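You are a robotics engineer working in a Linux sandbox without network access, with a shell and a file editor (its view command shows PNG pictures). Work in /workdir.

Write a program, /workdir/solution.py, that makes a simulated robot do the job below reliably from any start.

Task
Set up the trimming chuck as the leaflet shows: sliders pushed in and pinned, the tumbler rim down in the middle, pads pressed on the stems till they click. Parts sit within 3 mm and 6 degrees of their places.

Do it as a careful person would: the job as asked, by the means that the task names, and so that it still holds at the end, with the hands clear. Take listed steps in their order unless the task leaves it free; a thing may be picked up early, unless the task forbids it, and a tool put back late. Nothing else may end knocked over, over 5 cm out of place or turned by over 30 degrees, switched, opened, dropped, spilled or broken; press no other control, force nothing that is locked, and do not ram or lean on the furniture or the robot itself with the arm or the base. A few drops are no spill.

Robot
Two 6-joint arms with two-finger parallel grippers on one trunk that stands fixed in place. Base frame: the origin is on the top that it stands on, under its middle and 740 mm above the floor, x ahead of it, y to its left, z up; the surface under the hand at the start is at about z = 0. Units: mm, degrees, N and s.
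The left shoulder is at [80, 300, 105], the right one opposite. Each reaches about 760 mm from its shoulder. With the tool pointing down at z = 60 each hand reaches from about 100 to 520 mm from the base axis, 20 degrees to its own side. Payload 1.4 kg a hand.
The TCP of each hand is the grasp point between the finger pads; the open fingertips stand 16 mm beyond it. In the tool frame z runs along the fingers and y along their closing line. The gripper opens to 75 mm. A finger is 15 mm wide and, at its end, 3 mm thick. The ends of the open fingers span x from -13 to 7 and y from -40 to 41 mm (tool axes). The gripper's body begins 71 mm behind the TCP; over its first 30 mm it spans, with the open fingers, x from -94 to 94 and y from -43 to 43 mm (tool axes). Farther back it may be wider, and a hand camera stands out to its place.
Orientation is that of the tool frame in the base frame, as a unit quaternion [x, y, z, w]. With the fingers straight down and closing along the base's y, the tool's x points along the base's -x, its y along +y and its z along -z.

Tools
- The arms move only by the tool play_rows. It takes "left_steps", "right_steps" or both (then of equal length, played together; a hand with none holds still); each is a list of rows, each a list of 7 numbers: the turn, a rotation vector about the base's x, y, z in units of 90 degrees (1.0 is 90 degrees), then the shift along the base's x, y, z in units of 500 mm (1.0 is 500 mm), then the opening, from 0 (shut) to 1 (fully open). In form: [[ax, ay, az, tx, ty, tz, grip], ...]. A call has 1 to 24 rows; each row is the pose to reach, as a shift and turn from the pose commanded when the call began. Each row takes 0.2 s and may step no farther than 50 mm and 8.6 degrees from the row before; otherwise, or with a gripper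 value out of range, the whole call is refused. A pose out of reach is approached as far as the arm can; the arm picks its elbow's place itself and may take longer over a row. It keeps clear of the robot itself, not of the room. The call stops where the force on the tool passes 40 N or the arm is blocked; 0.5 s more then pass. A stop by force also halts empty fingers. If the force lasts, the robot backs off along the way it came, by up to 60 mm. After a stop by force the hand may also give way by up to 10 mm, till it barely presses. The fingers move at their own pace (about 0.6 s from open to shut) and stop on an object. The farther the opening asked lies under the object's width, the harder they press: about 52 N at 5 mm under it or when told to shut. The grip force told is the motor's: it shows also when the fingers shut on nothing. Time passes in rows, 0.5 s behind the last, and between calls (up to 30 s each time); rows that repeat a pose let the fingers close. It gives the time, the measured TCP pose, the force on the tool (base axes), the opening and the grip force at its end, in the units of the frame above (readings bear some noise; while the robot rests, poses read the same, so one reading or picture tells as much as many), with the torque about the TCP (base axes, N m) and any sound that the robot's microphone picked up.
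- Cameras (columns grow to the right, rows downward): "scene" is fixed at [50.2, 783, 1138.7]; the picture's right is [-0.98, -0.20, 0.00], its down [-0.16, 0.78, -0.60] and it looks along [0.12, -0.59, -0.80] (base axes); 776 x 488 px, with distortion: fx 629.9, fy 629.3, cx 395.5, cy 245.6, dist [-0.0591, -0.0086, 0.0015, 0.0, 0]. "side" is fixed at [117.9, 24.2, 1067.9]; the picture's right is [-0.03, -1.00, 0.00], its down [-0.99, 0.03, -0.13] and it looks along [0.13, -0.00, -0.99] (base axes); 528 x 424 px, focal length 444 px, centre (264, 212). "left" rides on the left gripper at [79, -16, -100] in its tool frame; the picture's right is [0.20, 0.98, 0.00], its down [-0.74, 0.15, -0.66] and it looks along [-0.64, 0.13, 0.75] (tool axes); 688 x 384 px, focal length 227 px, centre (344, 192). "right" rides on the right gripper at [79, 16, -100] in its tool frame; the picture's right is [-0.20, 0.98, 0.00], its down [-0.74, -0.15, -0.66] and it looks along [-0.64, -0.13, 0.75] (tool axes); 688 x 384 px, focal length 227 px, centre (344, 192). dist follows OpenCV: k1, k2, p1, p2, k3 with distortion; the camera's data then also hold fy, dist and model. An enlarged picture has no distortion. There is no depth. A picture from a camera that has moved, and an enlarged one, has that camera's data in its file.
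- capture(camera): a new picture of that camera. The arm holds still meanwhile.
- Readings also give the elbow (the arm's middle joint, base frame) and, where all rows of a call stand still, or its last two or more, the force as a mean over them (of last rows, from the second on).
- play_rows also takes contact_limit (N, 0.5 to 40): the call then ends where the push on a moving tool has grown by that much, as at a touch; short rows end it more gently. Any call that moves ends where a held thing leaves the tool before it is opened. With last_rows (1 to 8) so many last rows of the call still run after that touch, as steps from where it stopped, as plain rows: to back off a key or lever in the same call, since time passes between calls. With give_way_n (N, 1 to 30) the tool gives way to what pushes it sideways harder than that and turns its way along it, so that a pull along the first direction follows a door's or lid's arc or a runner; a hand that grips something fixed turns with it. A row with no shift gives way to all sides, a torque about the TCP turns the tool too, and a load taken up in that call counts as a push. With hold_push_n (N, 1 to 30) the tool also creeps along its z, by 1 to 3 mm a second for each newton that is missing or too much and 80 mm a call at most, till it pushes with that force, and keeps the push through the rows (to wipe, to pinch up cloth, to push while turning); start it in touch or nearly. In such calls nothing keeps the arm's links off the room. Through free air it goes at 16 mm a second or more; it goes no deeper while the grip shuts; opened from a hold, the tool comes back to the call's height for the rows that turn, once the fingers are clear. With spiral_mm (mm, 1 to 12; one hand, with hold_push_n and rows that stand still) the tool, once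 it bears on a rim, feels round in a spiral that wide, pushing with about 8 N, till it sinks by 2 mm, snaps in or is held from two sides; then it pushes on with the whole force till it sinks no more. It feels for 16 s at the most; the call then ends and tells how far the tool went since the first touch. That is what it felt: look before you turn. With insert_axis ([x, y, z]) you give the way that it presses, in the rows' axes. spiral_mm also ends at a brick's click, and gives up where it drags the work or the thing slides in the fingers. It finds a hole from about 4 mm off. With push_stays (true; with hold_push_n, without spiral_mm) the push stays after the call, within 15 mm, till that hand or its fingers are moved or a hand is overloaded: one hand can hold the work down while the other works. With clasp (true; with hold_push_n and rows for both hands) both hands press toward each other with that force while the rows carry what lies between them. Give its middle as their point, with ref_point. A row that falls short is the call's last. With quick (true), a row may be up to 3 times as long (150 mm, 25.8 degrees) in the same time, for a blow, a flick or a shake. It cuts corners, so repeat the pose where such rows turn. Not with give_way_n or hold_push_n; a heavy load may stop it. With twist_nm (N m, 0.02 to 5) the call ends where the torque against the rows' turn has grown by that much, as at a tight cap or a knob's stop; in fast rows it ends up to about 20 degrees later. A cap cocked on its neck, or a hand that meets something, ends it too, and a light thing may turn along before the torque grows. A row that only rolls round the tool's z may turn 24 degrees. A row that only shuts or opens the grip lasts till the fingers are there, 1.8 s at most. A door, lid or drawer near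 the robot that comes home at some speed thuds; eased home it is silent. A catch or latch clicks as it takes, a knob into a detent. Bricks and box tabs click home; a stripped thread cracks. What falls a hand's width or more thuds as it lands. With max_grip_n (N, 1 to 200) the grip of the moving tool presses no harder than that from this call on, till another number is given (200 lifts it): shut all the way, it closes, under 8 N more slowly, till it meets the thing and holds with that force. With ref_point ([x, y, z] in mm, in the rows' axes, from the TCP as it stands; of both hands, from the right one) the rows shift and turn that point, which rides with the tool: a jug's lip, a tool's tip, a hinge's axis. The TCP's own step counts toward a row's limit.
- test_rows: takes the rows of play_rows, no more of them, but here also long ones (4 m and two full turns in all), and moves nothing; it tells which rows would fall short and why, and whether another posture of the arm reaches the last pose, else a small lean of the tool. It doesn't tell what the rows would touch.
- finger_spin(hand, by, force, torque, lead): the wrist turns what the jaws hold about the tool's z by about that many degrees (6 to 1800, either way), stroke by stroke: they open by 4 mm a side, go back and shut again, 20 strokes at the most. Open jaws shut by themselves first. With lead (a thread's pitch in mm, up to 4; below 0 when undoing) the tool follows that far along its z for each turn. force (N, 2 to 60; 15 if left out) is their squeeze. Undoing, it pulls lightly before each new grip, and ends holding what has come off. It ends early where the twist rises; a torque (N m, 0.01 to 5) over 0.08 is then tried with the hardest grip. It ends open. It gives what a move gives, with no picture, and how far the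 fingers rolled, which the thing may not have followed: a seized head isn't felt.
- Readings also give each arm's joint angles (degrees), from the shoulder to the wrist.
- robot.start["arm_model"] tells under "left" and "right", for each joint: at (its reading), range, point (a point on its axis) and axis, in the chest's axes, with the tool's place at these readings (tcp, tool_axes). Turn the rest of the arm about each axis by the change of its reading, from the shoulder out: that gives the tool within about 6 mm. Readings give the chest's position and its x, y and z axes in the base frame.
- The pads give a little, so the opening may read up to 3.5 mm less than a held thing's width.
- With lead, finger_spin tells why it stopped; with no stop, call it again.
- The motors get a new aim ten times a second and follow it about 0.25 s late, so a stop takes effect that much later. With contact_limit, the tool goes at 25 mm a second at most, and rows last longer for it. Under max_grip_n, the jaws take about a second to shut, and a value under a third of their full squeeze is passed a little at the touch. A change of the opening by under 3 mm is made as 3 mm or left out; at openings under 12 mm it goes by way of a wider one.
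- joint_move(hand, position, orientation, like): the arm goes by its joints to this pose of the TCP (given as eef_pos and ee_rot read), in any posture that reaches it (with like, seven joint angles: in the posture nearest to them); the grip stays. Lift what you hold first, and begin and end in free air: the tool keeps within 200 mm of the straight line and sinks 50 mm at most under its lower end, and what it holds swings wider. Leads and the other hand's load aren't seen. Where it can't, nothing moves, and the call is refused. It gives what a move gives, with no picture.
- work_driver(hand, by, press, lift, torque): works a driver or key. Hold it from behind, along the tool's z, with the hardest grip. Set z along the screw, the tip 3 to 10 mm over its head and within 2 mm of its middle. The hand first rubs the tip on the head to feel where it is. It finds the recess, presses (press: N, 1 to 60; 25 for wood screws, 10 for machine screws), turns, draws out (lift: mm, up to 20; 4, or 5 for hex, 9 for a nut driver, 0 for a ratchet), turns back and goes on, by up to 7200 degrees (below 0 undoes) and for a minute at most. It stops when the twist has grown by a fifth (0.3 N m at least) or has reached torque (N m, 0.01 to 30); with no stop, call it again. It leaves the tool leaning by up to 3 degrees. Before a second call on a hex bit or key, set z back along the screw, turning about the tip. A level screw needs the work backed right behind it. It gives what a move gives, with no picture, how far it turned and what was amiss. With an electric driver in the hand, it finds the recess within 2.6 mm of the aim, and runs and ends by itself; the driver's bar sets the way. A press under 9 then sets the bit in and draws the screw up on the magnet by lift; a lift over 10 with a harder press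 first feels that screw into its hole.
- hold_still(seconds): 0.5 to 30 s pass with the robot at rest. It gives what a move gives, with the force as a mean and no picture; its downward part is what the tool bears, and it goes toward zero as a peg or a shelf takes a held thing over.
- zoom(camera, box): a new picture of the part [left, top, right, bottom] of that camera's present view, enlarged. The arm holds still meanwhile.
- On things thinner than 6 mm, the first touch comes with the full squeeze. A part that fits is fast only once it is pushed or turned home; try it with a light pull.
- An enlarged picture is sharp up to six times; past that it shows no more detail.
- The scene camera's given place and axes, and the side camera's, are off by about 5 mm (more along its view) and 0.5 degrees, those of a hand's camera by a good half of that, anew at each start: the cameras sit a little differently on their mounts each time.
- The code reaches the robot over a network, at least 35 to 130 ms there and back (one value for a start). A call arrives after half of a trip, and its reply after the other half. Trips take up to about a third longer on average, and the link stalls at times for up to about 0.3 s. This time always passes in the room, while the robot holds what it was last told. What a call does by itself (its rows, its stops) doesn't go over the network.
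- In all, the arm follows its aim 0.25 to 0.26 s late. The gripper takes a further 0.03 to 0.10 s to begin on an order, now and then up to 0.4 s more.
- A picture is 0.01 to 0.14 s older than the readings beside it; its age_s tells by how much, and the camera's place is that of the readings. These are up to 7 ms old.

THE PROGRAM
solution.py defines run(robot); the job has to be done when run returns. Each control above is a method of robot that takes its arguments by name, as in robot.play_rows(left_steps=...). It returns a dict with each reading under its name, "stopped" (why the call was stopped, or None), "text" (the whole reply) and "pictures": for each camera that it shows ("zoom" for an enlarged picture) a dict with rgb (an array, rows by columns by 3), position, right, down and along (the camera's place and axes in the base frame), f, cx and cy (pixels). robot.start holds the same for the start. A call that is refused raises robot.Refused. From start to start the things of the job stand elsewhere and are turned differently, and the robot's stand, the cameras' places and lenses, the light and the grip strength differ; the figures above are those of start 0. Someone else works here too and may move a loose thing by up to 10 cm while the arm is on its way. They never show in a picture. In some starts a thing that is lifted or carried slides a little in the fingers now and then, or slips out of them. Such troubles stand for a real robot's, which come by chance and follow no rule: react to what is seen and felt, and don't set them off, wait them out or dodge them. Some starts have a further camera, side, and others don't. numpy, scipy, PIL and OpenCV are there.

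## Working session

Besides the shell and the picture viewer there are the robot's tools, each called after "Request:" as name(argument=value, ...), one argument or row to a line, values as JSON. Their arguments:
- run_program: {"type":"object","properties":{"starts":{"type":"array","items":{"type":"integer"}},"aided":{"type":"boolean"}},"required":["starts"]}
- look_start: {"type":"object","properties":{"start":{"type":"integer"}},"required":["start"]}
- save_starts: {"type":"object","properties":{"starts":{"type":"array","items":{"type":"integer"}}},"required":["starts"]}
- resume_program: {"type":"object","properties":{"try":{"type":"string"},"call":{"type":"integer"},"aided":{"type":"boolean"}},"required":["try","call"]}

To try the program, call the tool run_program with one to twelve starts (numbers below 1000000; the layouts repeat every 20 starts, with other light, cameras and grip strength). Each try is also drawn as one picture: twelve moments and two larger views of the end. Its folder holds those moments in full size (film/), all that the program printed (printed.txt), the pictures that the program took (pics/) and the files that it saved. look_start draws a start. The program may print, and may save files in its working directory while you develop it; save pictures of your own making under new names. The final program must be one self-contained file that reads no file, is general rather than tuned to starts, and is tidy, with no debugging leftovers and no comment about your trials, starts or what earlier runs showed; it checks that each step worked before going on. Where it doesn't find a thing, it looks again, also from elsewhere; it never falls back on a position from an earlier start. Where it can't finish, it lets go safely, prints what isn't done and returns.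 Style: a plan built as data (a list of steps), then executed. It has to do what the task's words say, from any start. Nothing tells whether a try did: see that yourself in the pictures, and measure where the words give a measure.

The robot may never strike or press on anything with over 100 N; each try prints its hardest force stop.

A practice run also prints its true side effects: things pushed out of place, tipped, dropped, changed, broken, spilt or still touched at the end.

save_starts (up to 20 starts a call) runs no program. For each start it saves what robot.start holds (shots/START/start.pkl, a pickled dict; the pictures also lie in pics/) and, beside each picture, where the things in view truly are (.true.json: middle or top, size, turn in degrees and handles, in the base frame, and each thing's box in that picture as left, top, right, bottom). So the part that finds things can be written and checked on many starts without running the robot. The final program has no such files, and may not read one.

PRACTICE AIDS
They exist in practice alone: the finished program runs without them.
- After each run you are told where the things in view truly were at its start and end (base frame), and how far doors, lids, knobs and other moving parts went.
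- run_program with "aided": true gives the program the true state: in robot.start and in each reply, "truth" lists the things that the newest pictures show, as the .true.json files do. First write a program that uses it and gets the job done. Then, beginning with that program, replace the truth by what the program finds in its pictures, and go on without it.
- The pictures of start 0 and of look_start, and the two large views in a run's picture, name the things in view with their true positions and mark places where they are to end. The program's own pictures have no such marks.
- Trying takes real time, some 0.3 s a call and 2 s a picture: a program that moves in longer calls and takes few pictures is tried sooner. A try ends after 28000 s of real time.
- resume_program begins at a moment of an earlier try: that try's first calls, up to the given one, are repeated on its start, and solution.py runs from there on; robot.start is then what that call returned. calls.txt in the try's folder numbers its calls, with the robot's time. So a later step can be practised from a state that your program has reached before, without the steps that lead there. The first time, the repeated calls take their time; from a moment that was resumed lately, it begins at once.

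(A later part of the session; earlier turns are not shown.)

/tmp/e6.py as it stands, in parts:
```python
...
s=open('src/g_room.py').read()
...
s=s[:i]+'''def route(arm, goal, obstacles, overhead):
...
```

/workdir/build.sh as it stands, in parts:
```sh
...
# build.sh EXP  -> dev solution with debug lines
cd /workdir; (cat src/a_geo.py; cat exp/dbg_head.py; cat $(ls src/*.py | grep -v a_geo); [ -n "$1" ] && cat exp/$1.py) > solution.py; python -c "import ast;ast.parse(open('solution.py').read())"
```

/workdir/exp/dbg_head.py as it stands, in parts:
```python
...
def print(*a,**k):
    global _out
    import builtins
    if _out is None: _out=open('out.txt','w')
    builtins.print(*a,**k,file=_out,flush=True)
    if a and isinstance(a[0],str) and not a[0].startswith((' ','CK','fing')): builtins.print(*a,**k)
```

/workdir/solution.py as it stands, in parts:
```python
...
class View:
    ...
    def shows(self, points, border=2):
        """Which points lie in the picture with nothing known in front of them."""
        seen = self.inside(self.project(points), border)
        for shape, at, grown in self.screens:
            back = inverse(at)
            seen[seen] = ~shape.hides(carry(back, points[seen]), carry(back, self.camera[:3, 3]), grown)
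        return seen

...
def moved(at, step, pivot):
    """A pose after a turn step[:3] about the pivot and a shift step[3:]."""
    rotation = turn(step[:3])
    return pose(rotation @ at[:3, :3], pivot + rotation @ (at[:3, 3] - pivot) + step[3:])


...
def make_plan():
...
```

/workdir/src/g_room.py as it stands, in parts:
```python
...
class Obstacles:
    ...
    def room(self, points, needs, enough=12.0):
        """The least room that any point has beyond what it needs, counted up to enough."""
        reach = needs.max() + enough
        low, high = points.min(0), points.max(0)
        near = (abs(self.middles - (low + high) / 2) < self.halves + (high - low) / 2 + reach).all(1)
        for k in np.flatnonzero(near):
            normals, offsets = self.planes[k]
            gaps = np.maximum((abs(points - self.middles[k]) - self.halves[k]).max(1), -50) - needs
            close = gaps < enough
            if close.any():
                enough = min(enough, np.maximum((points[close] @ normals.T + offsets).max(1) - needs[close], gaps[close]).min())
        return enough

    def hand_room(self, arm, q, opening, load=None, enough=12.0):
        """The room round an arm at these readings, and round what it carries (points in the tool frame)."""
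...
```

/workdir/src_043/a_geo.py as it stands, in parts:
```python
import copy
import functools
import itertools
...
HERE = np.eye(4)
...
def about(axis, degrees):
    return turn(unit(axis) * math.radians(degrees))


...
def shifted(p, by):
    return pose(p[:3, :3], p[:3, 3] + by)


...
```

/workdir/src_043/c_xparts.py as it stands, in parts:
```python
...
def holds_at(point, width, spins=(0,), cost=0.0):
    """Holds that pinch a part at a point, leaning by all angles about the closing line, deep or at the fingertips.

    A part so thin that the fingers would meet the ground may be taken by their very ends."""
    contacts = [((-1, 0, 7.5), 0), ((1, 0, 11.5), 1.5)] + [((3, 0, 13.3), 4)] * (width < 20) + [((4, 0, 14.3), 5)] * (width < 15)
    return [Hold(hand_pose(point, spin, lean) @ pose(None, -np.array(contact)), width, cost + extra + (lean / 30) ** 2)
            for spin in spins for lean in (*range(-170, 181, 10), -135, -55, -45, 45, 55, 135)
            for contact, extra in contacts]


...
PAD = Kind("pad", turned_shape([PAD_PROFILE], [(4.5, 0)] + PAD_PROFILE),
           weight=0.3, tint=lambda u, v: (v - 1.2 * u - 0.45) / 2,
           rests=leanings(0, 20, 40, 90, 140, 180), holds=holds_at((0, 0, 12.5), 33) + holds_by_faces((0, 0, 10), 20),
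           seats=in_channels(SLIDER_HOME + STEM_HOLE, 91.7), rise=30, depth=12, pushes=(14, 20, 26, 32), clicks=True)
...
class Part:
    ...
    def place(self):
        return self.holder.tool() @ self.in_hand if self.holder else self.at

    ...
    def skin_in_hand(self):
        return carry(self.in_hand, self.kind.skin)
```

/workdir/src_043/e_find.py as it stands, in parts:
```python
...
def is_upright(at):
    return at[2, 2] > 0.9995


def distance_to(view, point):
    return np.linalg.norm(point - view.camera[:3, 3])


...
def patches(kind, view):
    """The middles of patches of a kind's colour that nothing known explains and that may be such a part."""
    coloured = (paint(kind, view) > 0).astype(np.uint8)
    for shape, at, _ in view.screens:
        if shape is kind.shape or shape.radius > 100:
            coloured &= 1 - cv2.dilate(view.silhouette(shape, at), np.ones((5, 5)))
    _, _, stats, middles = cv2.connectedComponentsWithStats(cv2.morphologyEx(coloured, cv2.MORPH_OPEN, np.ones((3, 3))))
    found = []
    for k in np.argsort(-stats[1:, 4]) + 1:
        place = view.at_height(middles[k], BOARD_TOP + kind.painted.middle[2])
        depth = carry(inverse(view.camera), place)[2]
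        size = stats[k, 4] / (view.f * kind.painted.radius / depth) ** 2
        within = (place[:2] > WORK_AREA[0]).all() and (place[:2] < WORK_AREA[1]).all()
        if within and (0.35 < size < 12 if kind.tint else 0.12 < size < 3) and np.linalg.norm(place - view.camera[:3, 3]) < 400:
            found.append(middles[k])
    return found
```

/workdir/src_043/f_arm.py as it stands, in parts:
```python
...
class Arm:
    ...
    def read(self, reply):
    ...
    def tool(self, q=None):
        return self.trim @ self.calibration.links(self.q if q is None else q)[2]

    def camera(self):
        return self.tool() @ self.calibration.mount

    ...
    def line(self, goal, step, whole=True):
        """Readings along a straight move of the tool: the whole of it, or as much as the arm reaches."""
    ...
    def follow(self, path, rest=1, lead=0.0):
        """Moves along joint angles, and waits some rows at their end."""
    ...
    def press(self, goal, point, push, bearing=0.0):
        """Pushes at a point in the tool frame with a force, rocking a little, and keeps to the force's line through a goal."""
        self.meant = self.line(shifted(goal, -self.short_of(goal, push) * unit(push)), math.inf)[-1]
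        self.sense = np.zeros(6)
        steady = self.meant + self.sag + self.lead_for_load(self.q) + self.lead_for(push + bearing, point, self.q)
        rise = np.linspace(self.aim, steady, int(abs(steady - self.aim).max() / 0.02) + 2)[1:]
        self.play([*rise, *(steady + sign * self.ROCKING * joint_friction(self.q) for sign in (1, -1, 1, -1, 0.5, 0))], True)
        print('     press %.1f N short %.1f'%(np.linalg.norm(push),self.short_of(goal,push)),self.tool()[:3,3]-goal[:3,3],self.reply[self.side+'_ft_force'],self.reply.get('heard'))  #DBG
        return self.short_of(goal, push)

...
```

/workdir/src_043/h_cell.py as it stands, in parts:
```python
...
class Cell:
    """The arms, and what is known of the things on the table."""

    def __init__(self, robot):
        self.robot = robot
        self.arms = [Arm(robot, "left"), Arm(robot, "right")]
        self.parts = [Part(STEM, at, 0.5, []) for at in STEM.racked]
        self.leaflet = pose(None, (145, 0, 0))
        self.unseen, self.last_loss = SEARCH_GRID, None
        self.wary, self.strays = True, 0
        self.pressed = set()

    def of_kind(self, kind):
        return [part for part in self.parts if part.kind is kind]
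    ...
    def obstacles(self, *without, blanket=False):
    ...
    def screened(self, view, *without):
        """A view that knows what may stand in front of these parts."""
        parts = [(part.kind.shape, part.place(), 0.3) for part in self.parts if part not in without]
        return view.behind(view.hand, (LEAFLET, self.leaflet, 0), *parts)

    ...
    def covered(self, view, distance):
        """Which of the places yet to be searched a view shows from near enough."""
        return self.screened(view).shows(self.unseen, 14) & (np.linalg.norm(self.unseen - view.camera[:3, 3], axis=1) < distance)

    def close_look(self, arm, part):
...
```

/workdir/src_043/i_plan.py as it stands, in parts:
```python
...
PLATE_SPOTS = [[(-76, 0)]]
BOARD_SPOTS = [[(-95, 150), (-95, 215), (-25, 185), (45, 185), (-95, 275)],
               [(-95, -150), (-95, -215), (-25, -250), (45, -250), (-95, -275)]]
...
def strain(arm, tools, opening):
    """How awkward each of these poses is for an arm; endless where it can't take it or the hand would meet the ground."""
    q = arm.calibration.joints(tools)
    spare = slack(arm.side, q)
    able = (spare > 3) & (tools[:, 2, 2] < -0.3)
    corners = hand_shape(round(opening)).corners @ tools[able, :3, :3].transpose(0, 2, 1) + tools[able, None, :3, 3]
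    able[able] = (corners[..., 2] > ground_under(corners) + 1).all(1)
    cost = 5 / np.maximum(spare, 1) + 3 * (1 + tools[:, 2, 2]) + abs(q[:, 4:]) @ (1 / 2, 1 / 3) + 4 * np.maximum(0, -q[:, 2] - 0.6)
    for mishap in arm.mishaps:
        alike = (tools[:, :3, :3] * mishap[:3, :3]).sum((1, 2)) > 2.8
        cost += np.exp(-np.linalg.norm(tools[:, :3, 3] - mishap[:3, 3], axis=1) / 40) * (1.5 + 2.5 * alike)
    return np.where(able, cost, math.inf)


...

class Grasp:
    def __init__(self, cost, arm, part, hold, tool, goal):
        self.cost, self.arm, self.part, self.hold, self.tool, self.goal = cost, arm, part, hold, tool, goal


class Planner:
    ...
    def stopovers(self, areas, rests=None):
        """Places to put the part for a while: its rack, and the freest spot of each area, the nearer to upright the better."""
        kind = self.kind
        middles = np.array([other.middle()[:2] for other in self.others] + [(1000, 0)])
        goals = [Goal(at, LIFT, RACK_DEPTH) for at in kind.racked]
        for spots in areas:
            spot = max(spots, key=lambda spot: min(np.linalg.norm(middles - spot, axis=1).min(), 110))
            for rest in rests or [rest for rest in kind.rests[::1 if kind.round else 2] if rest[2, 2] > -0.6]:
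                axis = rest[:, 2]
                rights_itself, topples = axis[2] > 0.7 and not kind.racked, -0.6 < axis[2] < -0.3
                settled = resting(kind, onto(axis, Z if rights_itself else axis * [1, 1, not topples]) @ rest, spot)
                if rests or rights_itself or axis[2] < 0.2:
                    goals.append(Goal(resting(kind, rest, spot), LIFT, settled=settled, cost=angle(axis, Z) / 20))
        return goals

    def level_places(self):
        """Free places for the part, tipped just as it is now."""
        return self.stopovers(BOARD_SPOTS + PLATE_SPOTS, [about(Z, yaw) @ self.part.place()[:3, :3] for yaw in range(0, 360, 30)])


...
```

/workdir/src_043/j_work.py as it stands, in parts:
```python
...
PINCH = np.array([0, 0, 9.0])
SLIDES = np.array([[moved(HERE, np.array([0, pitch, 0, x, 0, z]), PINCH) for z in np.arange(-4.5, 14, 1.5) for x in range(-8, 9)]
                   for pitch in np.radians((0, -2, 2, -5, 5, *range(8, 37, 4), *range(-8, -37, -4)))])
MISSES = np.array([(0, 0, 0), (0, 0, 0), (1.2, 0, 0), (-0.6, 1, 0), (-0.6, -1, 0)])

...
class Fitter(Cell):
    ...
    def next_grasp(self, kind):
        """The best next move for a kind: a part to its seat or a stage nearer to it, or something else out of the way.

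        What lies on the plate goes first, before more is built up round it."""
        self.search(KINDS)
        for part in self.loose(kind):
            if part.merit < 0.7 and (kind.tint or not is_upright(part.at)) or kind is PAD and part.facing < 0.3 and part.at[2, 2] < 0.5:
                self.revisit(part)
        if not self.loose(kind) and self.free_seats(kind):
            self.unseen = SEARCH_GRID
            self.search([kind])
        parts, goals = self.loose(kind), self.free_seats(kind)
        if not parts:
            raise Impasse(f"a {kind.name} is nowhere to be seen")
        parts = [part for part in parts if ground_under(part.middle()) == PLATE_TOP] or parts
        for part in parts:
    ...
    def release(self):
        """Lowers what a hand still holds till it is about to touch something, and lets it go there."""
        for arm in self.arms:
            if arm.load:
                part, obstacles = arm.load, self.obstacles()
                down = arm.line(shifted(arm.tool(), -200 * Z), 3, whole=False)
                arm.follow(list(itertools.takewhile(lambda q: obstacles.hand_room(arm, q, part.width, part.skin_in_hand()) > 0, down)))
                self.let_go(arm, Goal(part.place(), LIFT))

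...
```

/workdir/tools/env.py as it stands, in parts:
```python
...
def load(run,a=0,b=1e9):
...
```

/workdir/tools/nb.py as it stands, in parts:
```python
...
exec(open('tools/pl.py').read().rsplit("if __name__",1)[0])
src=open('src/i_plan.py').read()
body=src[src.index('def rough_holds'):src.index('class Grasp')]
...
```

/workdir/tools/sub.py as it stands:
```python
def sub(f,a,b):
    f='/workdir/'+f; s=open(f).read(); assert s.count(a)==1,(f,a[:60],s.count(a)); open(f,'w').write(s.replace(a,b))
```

```bash
cd /workdir && python - <<'E'
exec(open('/workdir/tools/sub.py').read())
sub('src/a_geo.py','import copy\n','''"""Sets up the trimming chuck in the leaflet's order: sliders, pins, stems, tumbler, pads.

The hand cameras find the chuck and calibrate both arms on it. Each part is then found by its colour and outline,
taken, measured in the hand, pushed home and looked at again. The plan, a list of steps, is at the end of this file.
"""

import copy
''')
sub('src/c_xparts.py','''    contacts = [((-1, 0, 7.5), 0), ((1, 0, 11.5), 1.5)] + [((3, 0, 13.3), 4)] * (width < 20) + [((4, 0, 14.3), 5)] * (width < 15)
''','''    contacts = [((-1, 0, 7.5), 0), ((1, 0, 11.5), 1.5)]
    contacts += [((3, 0, 13.3), 4)] * (width < 20) + [((4, 0, 14.3), 5)] * (width < 15)
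''')
sub('src/e_find.py','''        if within and (0.35 < size < 12 if kind.tint else 0.12 < size < 3) and np.linalg.norm(place - view.camera[:3, 3]) < 400:
''','''        if within and (0.35 < size < 12 if kind.tint else 0.12 < size < 3) and distance_to(view, place) < 400:
''')
sub('src/f_arm.py','''Pushes at a point in the tool frame with a force, rocking a little, and keeps to the force's line through a goal.''',
 '''Pushes at a point in the tool frame with a force, rocking a little, along the force's line through a goal.''')
sub('src/g_room.py','''                enough = min(enough, np.maximum((points[close] @ normals.T + offsets).max(1) - needs[close], gaps[close]).min())
''','''                to_faces = (points[close] @ normals.T + offsets).max(1) - needs[close]
                enough = min(enough, np.maximum(to_faces, gaps[close]).min())
''')
sub('src/h_cell.py','''        return self.screened(view).shows(self.unseen, 14) & (np.linalg.norm(self.unseen - view.camera[:3, 3], axis=1) < distance)
''','''        near = np.linalg.norm(self.unseen - view.camera[:3, 3], axis=1) < distance
        return self.screened(view).shows(self.unseen, 14) & near
''')
sub('src/h_cell.py','''    """The arms, and what is known of the things on the table."""
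''','''    """The arms, and what is known of the things on the table.

    The stems have no colour to be found by, so they are looked for in their rack's holes first.
    Till the leaflet has been seen, the arms keep clear of the nearest place where it could stand."""
''')
sub('src/i_plan.py','''    cost = 5 / np.maximum(spare, 1) + 3 * (1 + tools[:, 2, 2]) + abs(q[:, 4:]) @ (1 / 2, 1 / 3) + 4 * np.maximum(0, -q[:, 2] - 0.6)
''','''    cost = (5 / np.maximum(spare, 1) + 3 * (1 + tools[:, 2, 2]) + abs(q[:, 4:]) @ (1 / 2, 1 / 3)
            + 4 * np.maximum(0, -q[:, 2] - 0.6))
''')
sub('src/i_plan.py','''Places to put the part for a while: its rack, and the freest spot of each area, the nearer to upright the better.''',
 '''Places to put the part for a while: its rack, and each area's freest spot, the more upright the better.''')
sub('src/i_plan.py','''        return self.stopovers(BOARD_SPOTS + PLATE_SPOTS, [about(Z, yaw) @ self.part.place()[:3, :3] for yaw in range(0, 360, 30)])
''','''        rests = [about(Z, yaw) @ self.part.place()[:3, :3] for yaw in range(0, 360, 30)]
        return self.stopovers(BOARD_SPOTS + PLATE_SPOTS, rests)
''')
sub('src/i_plan.py','''class Grasp:
''','''class Grasp:
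    """A planned move: which arm takes a part by which hold, at which tool pose, and where it goes."""

''')
sub('src/j_work.py','''SLIDES = np.array([[moved(HERE, np.array([0, pitch, 0, x, 0, z]), PINCH) for z in np.arange(-4.5, 14, 1.5) for x in range(-8, 9)]
''','''SLIDES = np.array([[moved(HERE, np.array([0, pitch, 0, x, 0, z]), PINCH)
                    for z in np.arange(-4.5, 14, 1.5) for x in range(-8, 9)]
''')
sub('src/j_work.py','''            if part.merit < 0.7 and (kind.tint or not is_upright(part.at)) or kind is PAD and part.facing < 0.3 and part.at[2, 2] < 0.5:
''','''            either_way_up = kind is PAD and part.facing < 0.3 and part.at[2, 2] < 0.5
            if either_way_up or part.merit < 0.7 and (kind.tint or not is_upright(part.at)):
''')
sub('src/j_work.py','''                part, obstacles = arm.load, self.obstacles()
                down = arm.line(shifted(arm.tool(), -200 * Z), 3, whole=False)
                arm.follow(list(itertools.takewhile(lambda q: obstacles.hand_room(arm, q, part.width, part.skin_in_hand()) > 0, down)))
''','''                part, obstacles, load = arm.load, self.obstacles(), arm.load.skin_in_hand()
                down = arm.line(shifted(arm.tool(), -200 * Z), 3, whole=False)
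                arm.follow(list(itertools.takewhile(lambda q: obstacles.hand_room(arm, q, part.width, load) > 0, down)))
''')
E
./final.sh && diff final_044.py solution.py | grep -c '^[<>]'; python -c "
exec(open('solution.py').read()); print(len(make_plan()),[s.name for s in make_plan()])"; python tools/pl.py 5 7 16 | cut -c1-260; grep -E '^(5|7|16) ' /tmp/pl_old.txt | cut -c1-260
```

```text
2408 solution.py
44
15 ['find the chuck and the parts', 'push slider 1 in', 'push slider 2 in', 'push slider 3 in', 'pin slider 1', 'pin slider 2', 'pin slider 3', 'set stem 1 in its slider', 'set stem 2 in its slider', 'set stem 3 in its slider', 'set the tumbler rim down in the middle', 'press pad 1 on till it clicks', 'press pad 2 on till it clicks', 'press pad 3 on till it clicks', 'check the chuck']
[('slider', 408), ('pin', 165), ('stem', 168), ('tumbler', 165), ('pad', 86)]
5 14s sl1L:2/-0 sl0L:3/10 sl[-95,-280 T22]R:14/-50 sl2R:2/-0 pi2L:3/-0 pi0L:3/-0 pi1L:4/10 st2R:2/10 st1R:2/10 st0L:3/20 tu0L:3/20 pa2R:3/10 pa1R:5/20 pa0R:9/50
7 16s sl1L:2/-0 sl2L:2/-0 sl0L:3/10 pi2L:3/-0 pi0L:3/10 pi1L:4/10 st2R:2/10 st1R:3/20 st0R:3/20 tu[-95,227 T16]L:14/-70 tu0L:3/20 pa0R:5/20 pa1R:5/20 pa2R:8/55
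16 22s sl1L:3/-0 sl0L:3/10 sl2L:3/-10 pi2L:3/-0 pi0L:3/10 pi1L:4/10 st2R:2/10 st1R:3/20 st0R:3/20 tu[-95,215 T0]L:14/-60 tu0L:3/20 pa2R:3/10 pa1R:5/20 pa[-81,-5 T40]R:21/100 pa0L:6/30
5 14s sl1L:2/-0 sl0L:3/10 sl[-95,-280 T22]R:14/-50 sl2R:2/-0 pi2L:3/-0 pi0L:3/-0 pi1L:4/10 st2R:2/10 st1R:2/10 st0L:3/20 tu0L:3/20 pa2R:3/10 pa1R:5/20 pa0R:9/50
7 17s sl1L:2/-0 sl2L:2/-0 sl0L:3/10 pi2L:3/-0 pi0L:3/10 pi1L:4/10 st2R:2/10 st1R:3/20 st0R:3/20 tu[-95,227 T16]L:14/-70 tu0L:3/20 pa0R:5/20 pa1R:5/20 pa2R:8/55
16 25s sl1L:3/-0 sl0L:3/10 sl2L:3/-10 pi2L:3/-0 pi0L:3/10 pi1L:4/10 st2R:2/10 st1R:3/20 st0R:3/20 tu[-95,215 T0]L:14/-60 tu0L:3/20 pa2R:3/10 pa1R:5/20 pa[-81,-5 T40]R:21/100 pa0L:6/30
```

Request:
run_program(
  starts=[600,601,602,604,610,613],
)

```text
start 600: the program ran to its end; ended at 621 s after 413 calls; force stops 0; side effects: none; picture: runs/046_start600/film.png
truly, at the start (base frame, mm): jaw slider middle [448.0, 225.0, 26.0], turned 0.0 degrees; locking pin middle [445.0, 315.0, 30.0], turned -90.0 degrees; jaw stem middle [445.0, -125.0, 42.0], turned -90.0 degrees; jaw slider middle [373.0, 228.0, 26.0], turned 76.0 degrees; locking pin middle [390.0, 315.0, 30.0], turned -90.0 degrees; jaw stem middle [395.0, -125.0, 42.0], turned -90.0 degrees; jaw slider middle [301.0, 224.0, 26.0], turned 36.0 degrees; locking pin middle [335.0, 315.0, 30.0], turned -90.0 degrees; jaw stem middle [345.0, -125.0, 42.0], turned -90.0 degrees; upturned tumbler middle [170.0, -149.0, 43.0], turned 125.0 degrees; jaw pad middle [475.0, -270.0, 17.0], turned 10.0 degrees; jaw pad middle [442.0, -187.0, 22.0], turned 79.0 degrees; jaw pad middle [257.0, -178.0, 22.0], turned -103.0 degrees; chuck plate middle [355.0, 50.0, 28.0], turned -90.0 degrees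; chuck board middle [355.0, 50.0, 14.0], turned -90.0 degrees; chuck leaflet middle [629.0, 72.0, 133.0], turned -85.0 degrees
truly, at the end (base frame, mm): jaw slider middle [414.0, 50.0, 50.0], turned -1.0 degrees; locking pin middle [318.0, 114.0, 46.0], turned -149.0 degrees; jaw stem middle [396.0, 50.0, 74.0], turned -75.0 degrees; jaw slider middle [325.0, 101.0, 50.0], turned 120.0 degrees; locking pin middle [429.0, 50.0, 46.0], turned -90.0 degrees; jaw stem middle [335.0, 85.0, 74.0], turned -59.0 degrees; jaw slider middle [325.0, -1.0, 50.0], turned -120.0 degrees; locking pin middle [318.0, -14.0, 46.0], turned 156.0 degrees; jaw stem middle [334.0, 15.0, 74.0], turned -75.0 degrees; upturned tumbler middle [355.0, 51.0, 71.0], turned 140.0 degrees; jaw pad middle [396.0, 50.0, 102.0], turned 102.0 degrees; jaw pad middle [334.0, 15.0, 102.0], turned 121.0 degrees; jaw pad middle [335.0, 85.0, 102.0], turned -74.0 degrees; orange t-shirt middle [364.0, 632.0, 32.0], its own corners (two of the hem, then the upper outer ends) [[359.0, 711.0, 1.0], [369.0, 639.0, 1.0], [266.0, 582.0, 1.0], [441.0, 687.0, 1.0]], the middle of its top edge [342.0, 548.0, 5.0], 21% lying open; chuck plate middle [355.0, 50.0, 28.0], turned -90.0 degrees; chuck board middle [355.0, 50.0, 14.0], turned -90.0 degrees
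The chuck is set up.

start 601: the program ran to its end; ended at 631 s after 419 calls; force stops 0; side effects: none; picture: runs/046_start601/film.png
truly, at the start (base frame, mm): jaw slider middle [488.0, 234.0, 26.0], turned -165.0 degrees; locking pin middle [445.0, 315.0, 30.0], turned -90.0 degrees; jaw stem middle [445.0, -125.0, 42.0], turned -90.0 degrees; jaw slider middle [360.0, 225.0, 26.0], turned 0.0 degrees; locking pin middle [390.0, 315.0, 30.0], turned -90.0 degrees; jaw stem middle [395.0, -125.0, 42.0], turned -90.0 degrees; jaw slider middle [244.0, 226.0, 26.0], turned 11.0 degrees; locking pin middle [335.0, 315.0, 30.0], turned -90.0 degrees; jaw stem middle [345.0, -125.0, 42.0], turned -90.0 degrees; upturned tumbler middle [175.0, -100.0, 43.0], turned 138.0 degrees; jaw pad middle [478.0, -255.0, 22.0], turned -180.0 degrees; jaw pad middle [315.0, -259.0, 22.0], turned -73.0 degrees; jaw pad middle [314.0, -205.0, 22.0], turned 90.0 degrees; chuck plate middle [355.0, 50.0, 28.0], turned -90.0 degrees; chuck board middle [355.0, 50.0, 14.0], turned -90.0 degrees; chuck leaflet middle [637.0, 82.0, 133.0], turned -91.0 degrees
truly, at the end (base frame, mm): jaw slider middle [325.0, 101.0, 50.0], turned 119.0 degrees; locking pin middle [318.0, 114.0, 46.0], turned -142.0 degrees; jaw stem middle [395.0, 50.0, 74.0], turned -76.0 degrees; jaw slider middle [414.0, 50.0, 50.0], turned 0.0 degrees; locking pin middle [429.0, 50.0, 46.0], turned -105.0 degrees; jaw stem middle [334.0, 85.0, 74.0], turned -59.0 degrees; jaw slider middle [325.0, -1.0, 50.0], turned -119.0 degrees; locking pin middle [318.0, -14.0, 46.0], turned 168.0 degrees; jaw stem middle [334.0, 15.0, 74.0], turned -78.0 degrees; upturned tumbler middle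 [354.0, 50.0, 71.0], turned 153.0 degrees; jaw pad middle [334.0, 85.0, 102.0], turned -89.0 degrees; jaw pad middle [395.0, 50.0, 102.0], turned -48.0 degrees; jaw pad middle [334.0, 15.0, 102.0], turned 137.0 degrees; orange t-shirt middle [364.0, 632.0, 32.0], its own corners (two of the hem, then the upper outer ends) [[359.0, 711.0, 1.0], [369.0, 639.0, 1.0], [266.0, 582.0, 1.0], [441.0, 687.0, 1.0]], the middle of its top edge [342.0, 548.0, 5.0], 21% lying open; chuck plate middle [355.0, 50.0, 28.0], turned -90.0 degrees; chuck board middle [355.0, 50.0, 14.0], turned -90.0 degrees
The chuck is set up.

start 602: the program ran to its end; ended at 611 s after 410 calls; force stops 0; side effects: none; picture: runs/046_start602/film.png
truly, at the start (base frame, mm): jaw slider middle [448.0, 225.0, 26.0], turned 0.0 degrees; locking pin middle [488.0, 301.0, 29.0], turned -27.0 degrees; jaw stem middle [445.0, -125.0, 42.0], turned -90.0 degrees; jaw slider middle [360.0, 225.0, 26.0], turned 0.0 degrees; locking pin middle [390.0, 315.0, 30.0], turned -90.0 degrees; jaw stem middle [395.0, -125.0, 42.0], turned -90.0 degrees; jaw slider middle [272.0, 225.0, 26.0], turned 0.0 degrees; locking pin middle [335.0, 315.0, 30.0], turned -90.0 degrees; jaw stem middle [345.0, -125.0, 42.0], turned -90.0 degrees; upturned tumbler middle [260.0, -140.0, 55.0], turned -90.0 degrees; jaw pad middle [406.0, -192.0, 22.0], turned -161.0 degrees; jaw pad middle [341.0, -272.0, 16.0], turned 88.0 degrees; jaw pad middle [314.0, -205.0, 22.0], turned 90.0 degrees; chuck plate middle [355.0, 50.0, 28.0], turned -90.0 degrees; chuck board middle [355.0, 50.0, 14.0], turned -90.0 degrees; chuck leaflet middle [626.0, 85.0, 133.0], turned -86.0 degrees
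truly, at the end (base frame, mm): jaw slider middle [414.0, 50.0, 50.0], turned 0.0 degrees; locking pin middle [318.0, 114.0, 46.0], turned -90.0 degrees; jaw stem middle [396.0, 49.0, 74.0], turned -76.0 degrees; jaw slider middle [326.0, -1.0, 50.0], turned -120.0 degrees; locking pin middle [429.0, 50.0, 46.0], turned -105.0 degrees; jaw stem middle [334.0, 15.0, 74.0], turned -76.0 degrees; jaw slider middle [325.0, 101.0, 50.0], turned 119.0 degrees; locking pin middle [318.0, -14.0, 46.0], turned 149.0 degrees; jaw stem middle [334.0, 85.0, 74.0], turned -59.0 degrees; upturned tumbler middle [354.0, 49.0, 71.0], turned -61.0 degrees; jaw pad middle [334.0, 85.0, 102.0], turned -86.0 degrees; jaw pad middle [396.0, 49.0, 102.0], turned -153.0 degrees; jaw pad middle [334.0, 15.0, 102.0], turned 135.0 degrees; orange t-shirt middle [364.0, 632.0, 32.0], its own corners (two of the hem, then the upper outer ends) [[359.0, 711.0, 1.0], [369.0, 639.0, 1.0], [266.0, 582.0, 1.0], [441.0, 687.0, 1.0]], the middle of its top edge [342.0, 548.0, 5.0], 21% lying open; chuck plate middle [355.0, 50.0, 28.0], turned -90.0 degrees; chuck board middle [355.0, 50.0, 14.0], turned -90.0 degrees
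The chuck is set up.

start 604: the program ran to its end; ended at 656 s after 427 calls; force stops 0; side effects: none; picture: runs/046_start604/film.png
truly, at the start (base frame, mm): jaw slider middle [453.0, 232.0, 26.0], turned 111.0 degrees; locking pin middle [445.0, 315.0, 30.0], turned -90.0 degrees; jaw stem middle [445.0, -125.0, 42.0], turned -90.0 degrees; jaw slider middle [368.0, 262.0, 26.0], turned 76.0 degrees; locking pin middle [390.0, 315.0, 30.0], turned -90.0 degrees; jaw stem middle [395.0, -125.0, 42.0], turned -90.0 degrees; jaw slider middle [219.0, 242.0, 26.0], turned 126.0 degrees; locking pin middle [335.0, 315.0, 30.0], turned -90.0 degrees; jaw stem middle [345.0, -125.0, 42.0], turned -90.0 degrees; upturned tumbler middle [182.0, -137.0, 43.0], turned 89.0 degrees; jaw pad middle [450.0, -205.0, 22.0], turned 90.0 degrees; jaw pad middle [493.0, -271.0, 17.0], turned -155.0 degrees; jaw pad middle [310.0, -236.0, 22.0], turned 14.0 degrees; chuck plate middle [355.0, 50.0, 28.0], turned -90.0 degrees; chuck leaflet middle [638.0, 164.0, 133.0], turned -91.0 degrees; chuck board middle [355.0, 50.0, 14.0], turned -90.0 degrees
truly, at the end (base frame, mm): jaw slider middle [326.0, -2.0, 50.0], turned -120.0 degrees; locking pin middle [318.0, 114.0, 46.0], turned -153.0 degrees; jaw stem middle [396.0, 49.0, 74.0], turned -75.0 degrees; jaw slider middle [414.0, 50.0, 50.0], turned 0.0 degrees; locking pin middle [429.0, 50.0, 46.0], turned -101.0 degrees; jaw stem middle [334.0, 85.0, 74.0], turned -59.0 degrees; jaw slider middle [325.0, 101.0, 50.0], turned 119.0 degrees; locking pin middle [318.0, -14.0, 46.0], turned 156.0 degrees; jaw stem middle [335.0, 14.0, 74.0], turned -74.0 degrees; upturned tumbler middle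 [354.0, 50.0, 71.0], turned 138.0 degrees; jaw pad middle [334.0, 85.0, 102.0], turned 169.0 degrees; jaw pad middle [395.0, 49.0, 102.0], turned -61.0 degrees; jaw pad middle [335.0, 14.0, 102.0], turned 61.0 degrees; orange t-shirt middle [364.0, 632.0, 32.0], its own corners (two of the hem, then the upper outer ends) [[359.0, 711.0, 1.0], [369.0, 639.0, 1.0], [266.0, 582.0, 1.0], [441.0, 687.0, 1.0]], the middle of its top edge [342.0, 548.0, 5.0], 21% lying open; chuck plate middle [355.0, 50.0, 28.0], turned -90.0 degrees; chuck board middle [355.0, 50.0, 14.0], turned -90.0 degrees
The chuck is set up.

start 610: the program ran to its end; ended at 643 s after 421 calls; force stops 0; side effects: none; picture: runs/046_start610/film.png
truly, at the start (base frame, mm): jaw slider middle [491.0, 212.0, 26.0], turned 102.0 degrees; locking pin middle [445.0, 315.0, 30.0], turned -90.0 degrees; jaw stem middle [445.0, -125.0, 42.0], turned -90.0 degrees; jaw slider middle [342.0, 216.0, 26.0], turned -170.0 degrees; locking pin middle [390.0, 315.0, 30.0], turned -90.0 degrees; jaw stem middle [395.0, -125.0, 42.0], turned -90.0 degrees; jaw slider middle [195.0, 235.0, 14.0], turned 78.0 degrees; locking pin middle [335.0, 315.0, 30.0], turned -90.0 degrees; jaw stem middle [345.0, -125.0, 42.0], turned -90.0 degrees; upturned tumbler middle [223.0, -116.0, 55.0], turned -83.0 degrees; jaw pad middle [446.0, -173.0, 22.0], turned -155.0 degrees; jaw pad middle [473.0, -270.0, 17.0], turned -24.0 degrees; jaw pad middle [314.0, -205.0, 22.0], turned 90.0 degrees; chuck plate middle [355.0, 50.0, 28.0], turned -90.0 degrees; chuck board middle [355.0, 50.0, 14.0], turned -90.0 degrees; orange t-shirt middle [364.0, 632.0, 32.0], its own corners (two of the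 hem, then the upper outer ends) [[359.0, 711.0, 1.0], [369.0, 639.0, 1.0], [266.0, 582.0, 1.0], [441.0, 687.0, 1.0]], the middle of its top edge [342.0, 548.0, 5.0], 21% lying open
truly, at the end (base frame, mm): jaw slider middle [414.0, 50.0, 50.0], turned 0.0 degrees; locking pin middle [318.0, 114.0, 46.0], turned -159.0 degrees; jaw stem middle [396.0, 50.0, 74.0], turned -75.0 degrees; jaw slider middle [325.0, -1.0, 50.0], turned -120.0 degrees; locking pin middle [429.0, 50.0, 46.0], turned -98.0 degrees; jaw stem middle [335.0, 85.0, 74.0], turned -60.0 degrees; jaw slider middle [325.0, 101.0, 50.0], turned 120.0 degrees; locking pin middle [318.0, -14.0, 46.0], turned 170.0 degrees; jaw stem middle [334.0, 15.0, 74.0], turned -76.0 degrees; upturned tumbler middle [354.0, 51.0, 71.0], turned -72.0 degrees; jaw pad middle [335.0, 15.0, 102.0], turned -142.0 degrees; jaw pad middle [396.0, 50.0, 102.0], turned 60.0 degrees; jaw pad middle [335.0, 85.0, 102.0], turned 105.0 degrees; orange t-shirt middle [364.0, 632.0, 32.0], its own corners (two of the hem, then the upper outer ends) [[359.0, 711.0, 1.0], [369.0, 639.0, 1.0], [266.0, 582.0, 1.0], [441.0, 687.0, 1.0]], the middle of its top edge [342.0, 548.0, 5.0], 21% lying open; chuck plate middle [355.0, 50.0, 28.0], turned -90.0 degrees; chuck board middle [355.0, 50.0, 14.0], turned -90.0 degrees
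The chuck is set up.

start 613: the program ran to its end; ended at 635 s after 413 calls; force stops 0; side effects: none; picture: runs/046_start613/film.png
truly, at the start (base frame, mm): jaw slider middle [398.0, 225.0, 26.0], turned 0.0 degrees; locking pin middle [395.0, 315.0, 30.0], turned -90.0 degrees; jaw stem middle [395.0, -125.0, 42.0], turned -90.0 degrees; jaw slider middle [305.0, 205.0, 26.0], turned -165.0 degrees; locking pin middle [340.0, 315.0, 30.0], turned -90.0 degrees; jaw stem middle [345.0, -125.0, 42.0], turned -90.0 degrees; jaw slider middle [138.0, 230.0, 14.0], turned 84.0 degrees; locking pin middle [285.0, 315.0, 30.0], turned -90.0 degrees; jaw stem middle [295.0, -125.0, 42.0], turned -90.0 degrees; upturned tumbler middle [210.0, -140.0, 55.0], turned -90.0 degrees; jaw pad middle [442.0, -236.0, 22.0], turned 19.0 degrees; jaw pad middle [332.0, -205.0, 22.0], turned 90.0 degrees; jaw pad middle [264.0, -205.0, 22.0], turned 90.0 degrees; chuck plate middle [305.0, 50.0, 28.0], turned -90.0 degrees; chuck board middle [305.0, 50.0, 14.0], turned -90.0 degrees; chuck leaflet middle [589.0, 34.0, 133.0], turned -89.0 degrees
truly, at the end (base frame, mm): jaw slider middle [275.0, -2.0, 50.0], turned -120.0 degrees; locking pin middle [268.0, 114.0, 46.0], turned -151.0 degrees; jaw stem middle [284.0, 85.0, 74.0], turned -61.0 degrees; jaw slider middle [275.0, 101.0, 50.0], turned 120.0 degrees; locking pin middle [268.0, -14.0, 46.0], turned 150.0 degrees; jaw stem middle [284.0, 14.0, 74.0], turned -60.0 degrees; jaw slider middle [364.0, 50.0, 50.0], turned 0.0 degrees; locking pin middle [379.0, 50.0, 46.0], turned -89.0 degrees; jaw stem middle [345.0, 49.0, 74.0], turned -76.0 degrees; upturned tumbler middle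 [305.0, 50.0, 71.0], turned -80.0 degrees; jaw pad middle [284.0, 85.0, 102.0], turned 100.0 degrees; jaw pad middle [284.0, 14.0, 102.0], turned 120.0 degrees; jaw pad middle [345.0, 49.0, 102.0], turned 90.0 degrees; orange t-shirt middle [314.0, 632.0, 32.0], its own corners (two of the hem, then the upper outer ends) [[309.0, 711.0, 1.0], [319.0, 639.0, 1.0], [216.0, 582.0, 1.0], [391.0, 687.0, 1.0]], the middle of its top edge [292.0, 548.0, 5.0], 21% lying open; chuck plate middle [305.0, 50.0, 28.0], turned -90.0 degrees; chuck board middle [305.0, 50.0, 14.0], turned -90.0 degrees
The chuck is set up.
```

```bash
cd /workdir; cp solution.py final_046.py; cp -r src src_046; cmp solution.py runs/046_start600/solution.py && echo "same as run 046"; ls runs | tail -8
```

```text
same as run 046
045_start512
045_start518
046_start600
046_start601
046_start602
046_start604
046_start610
046_start613
```

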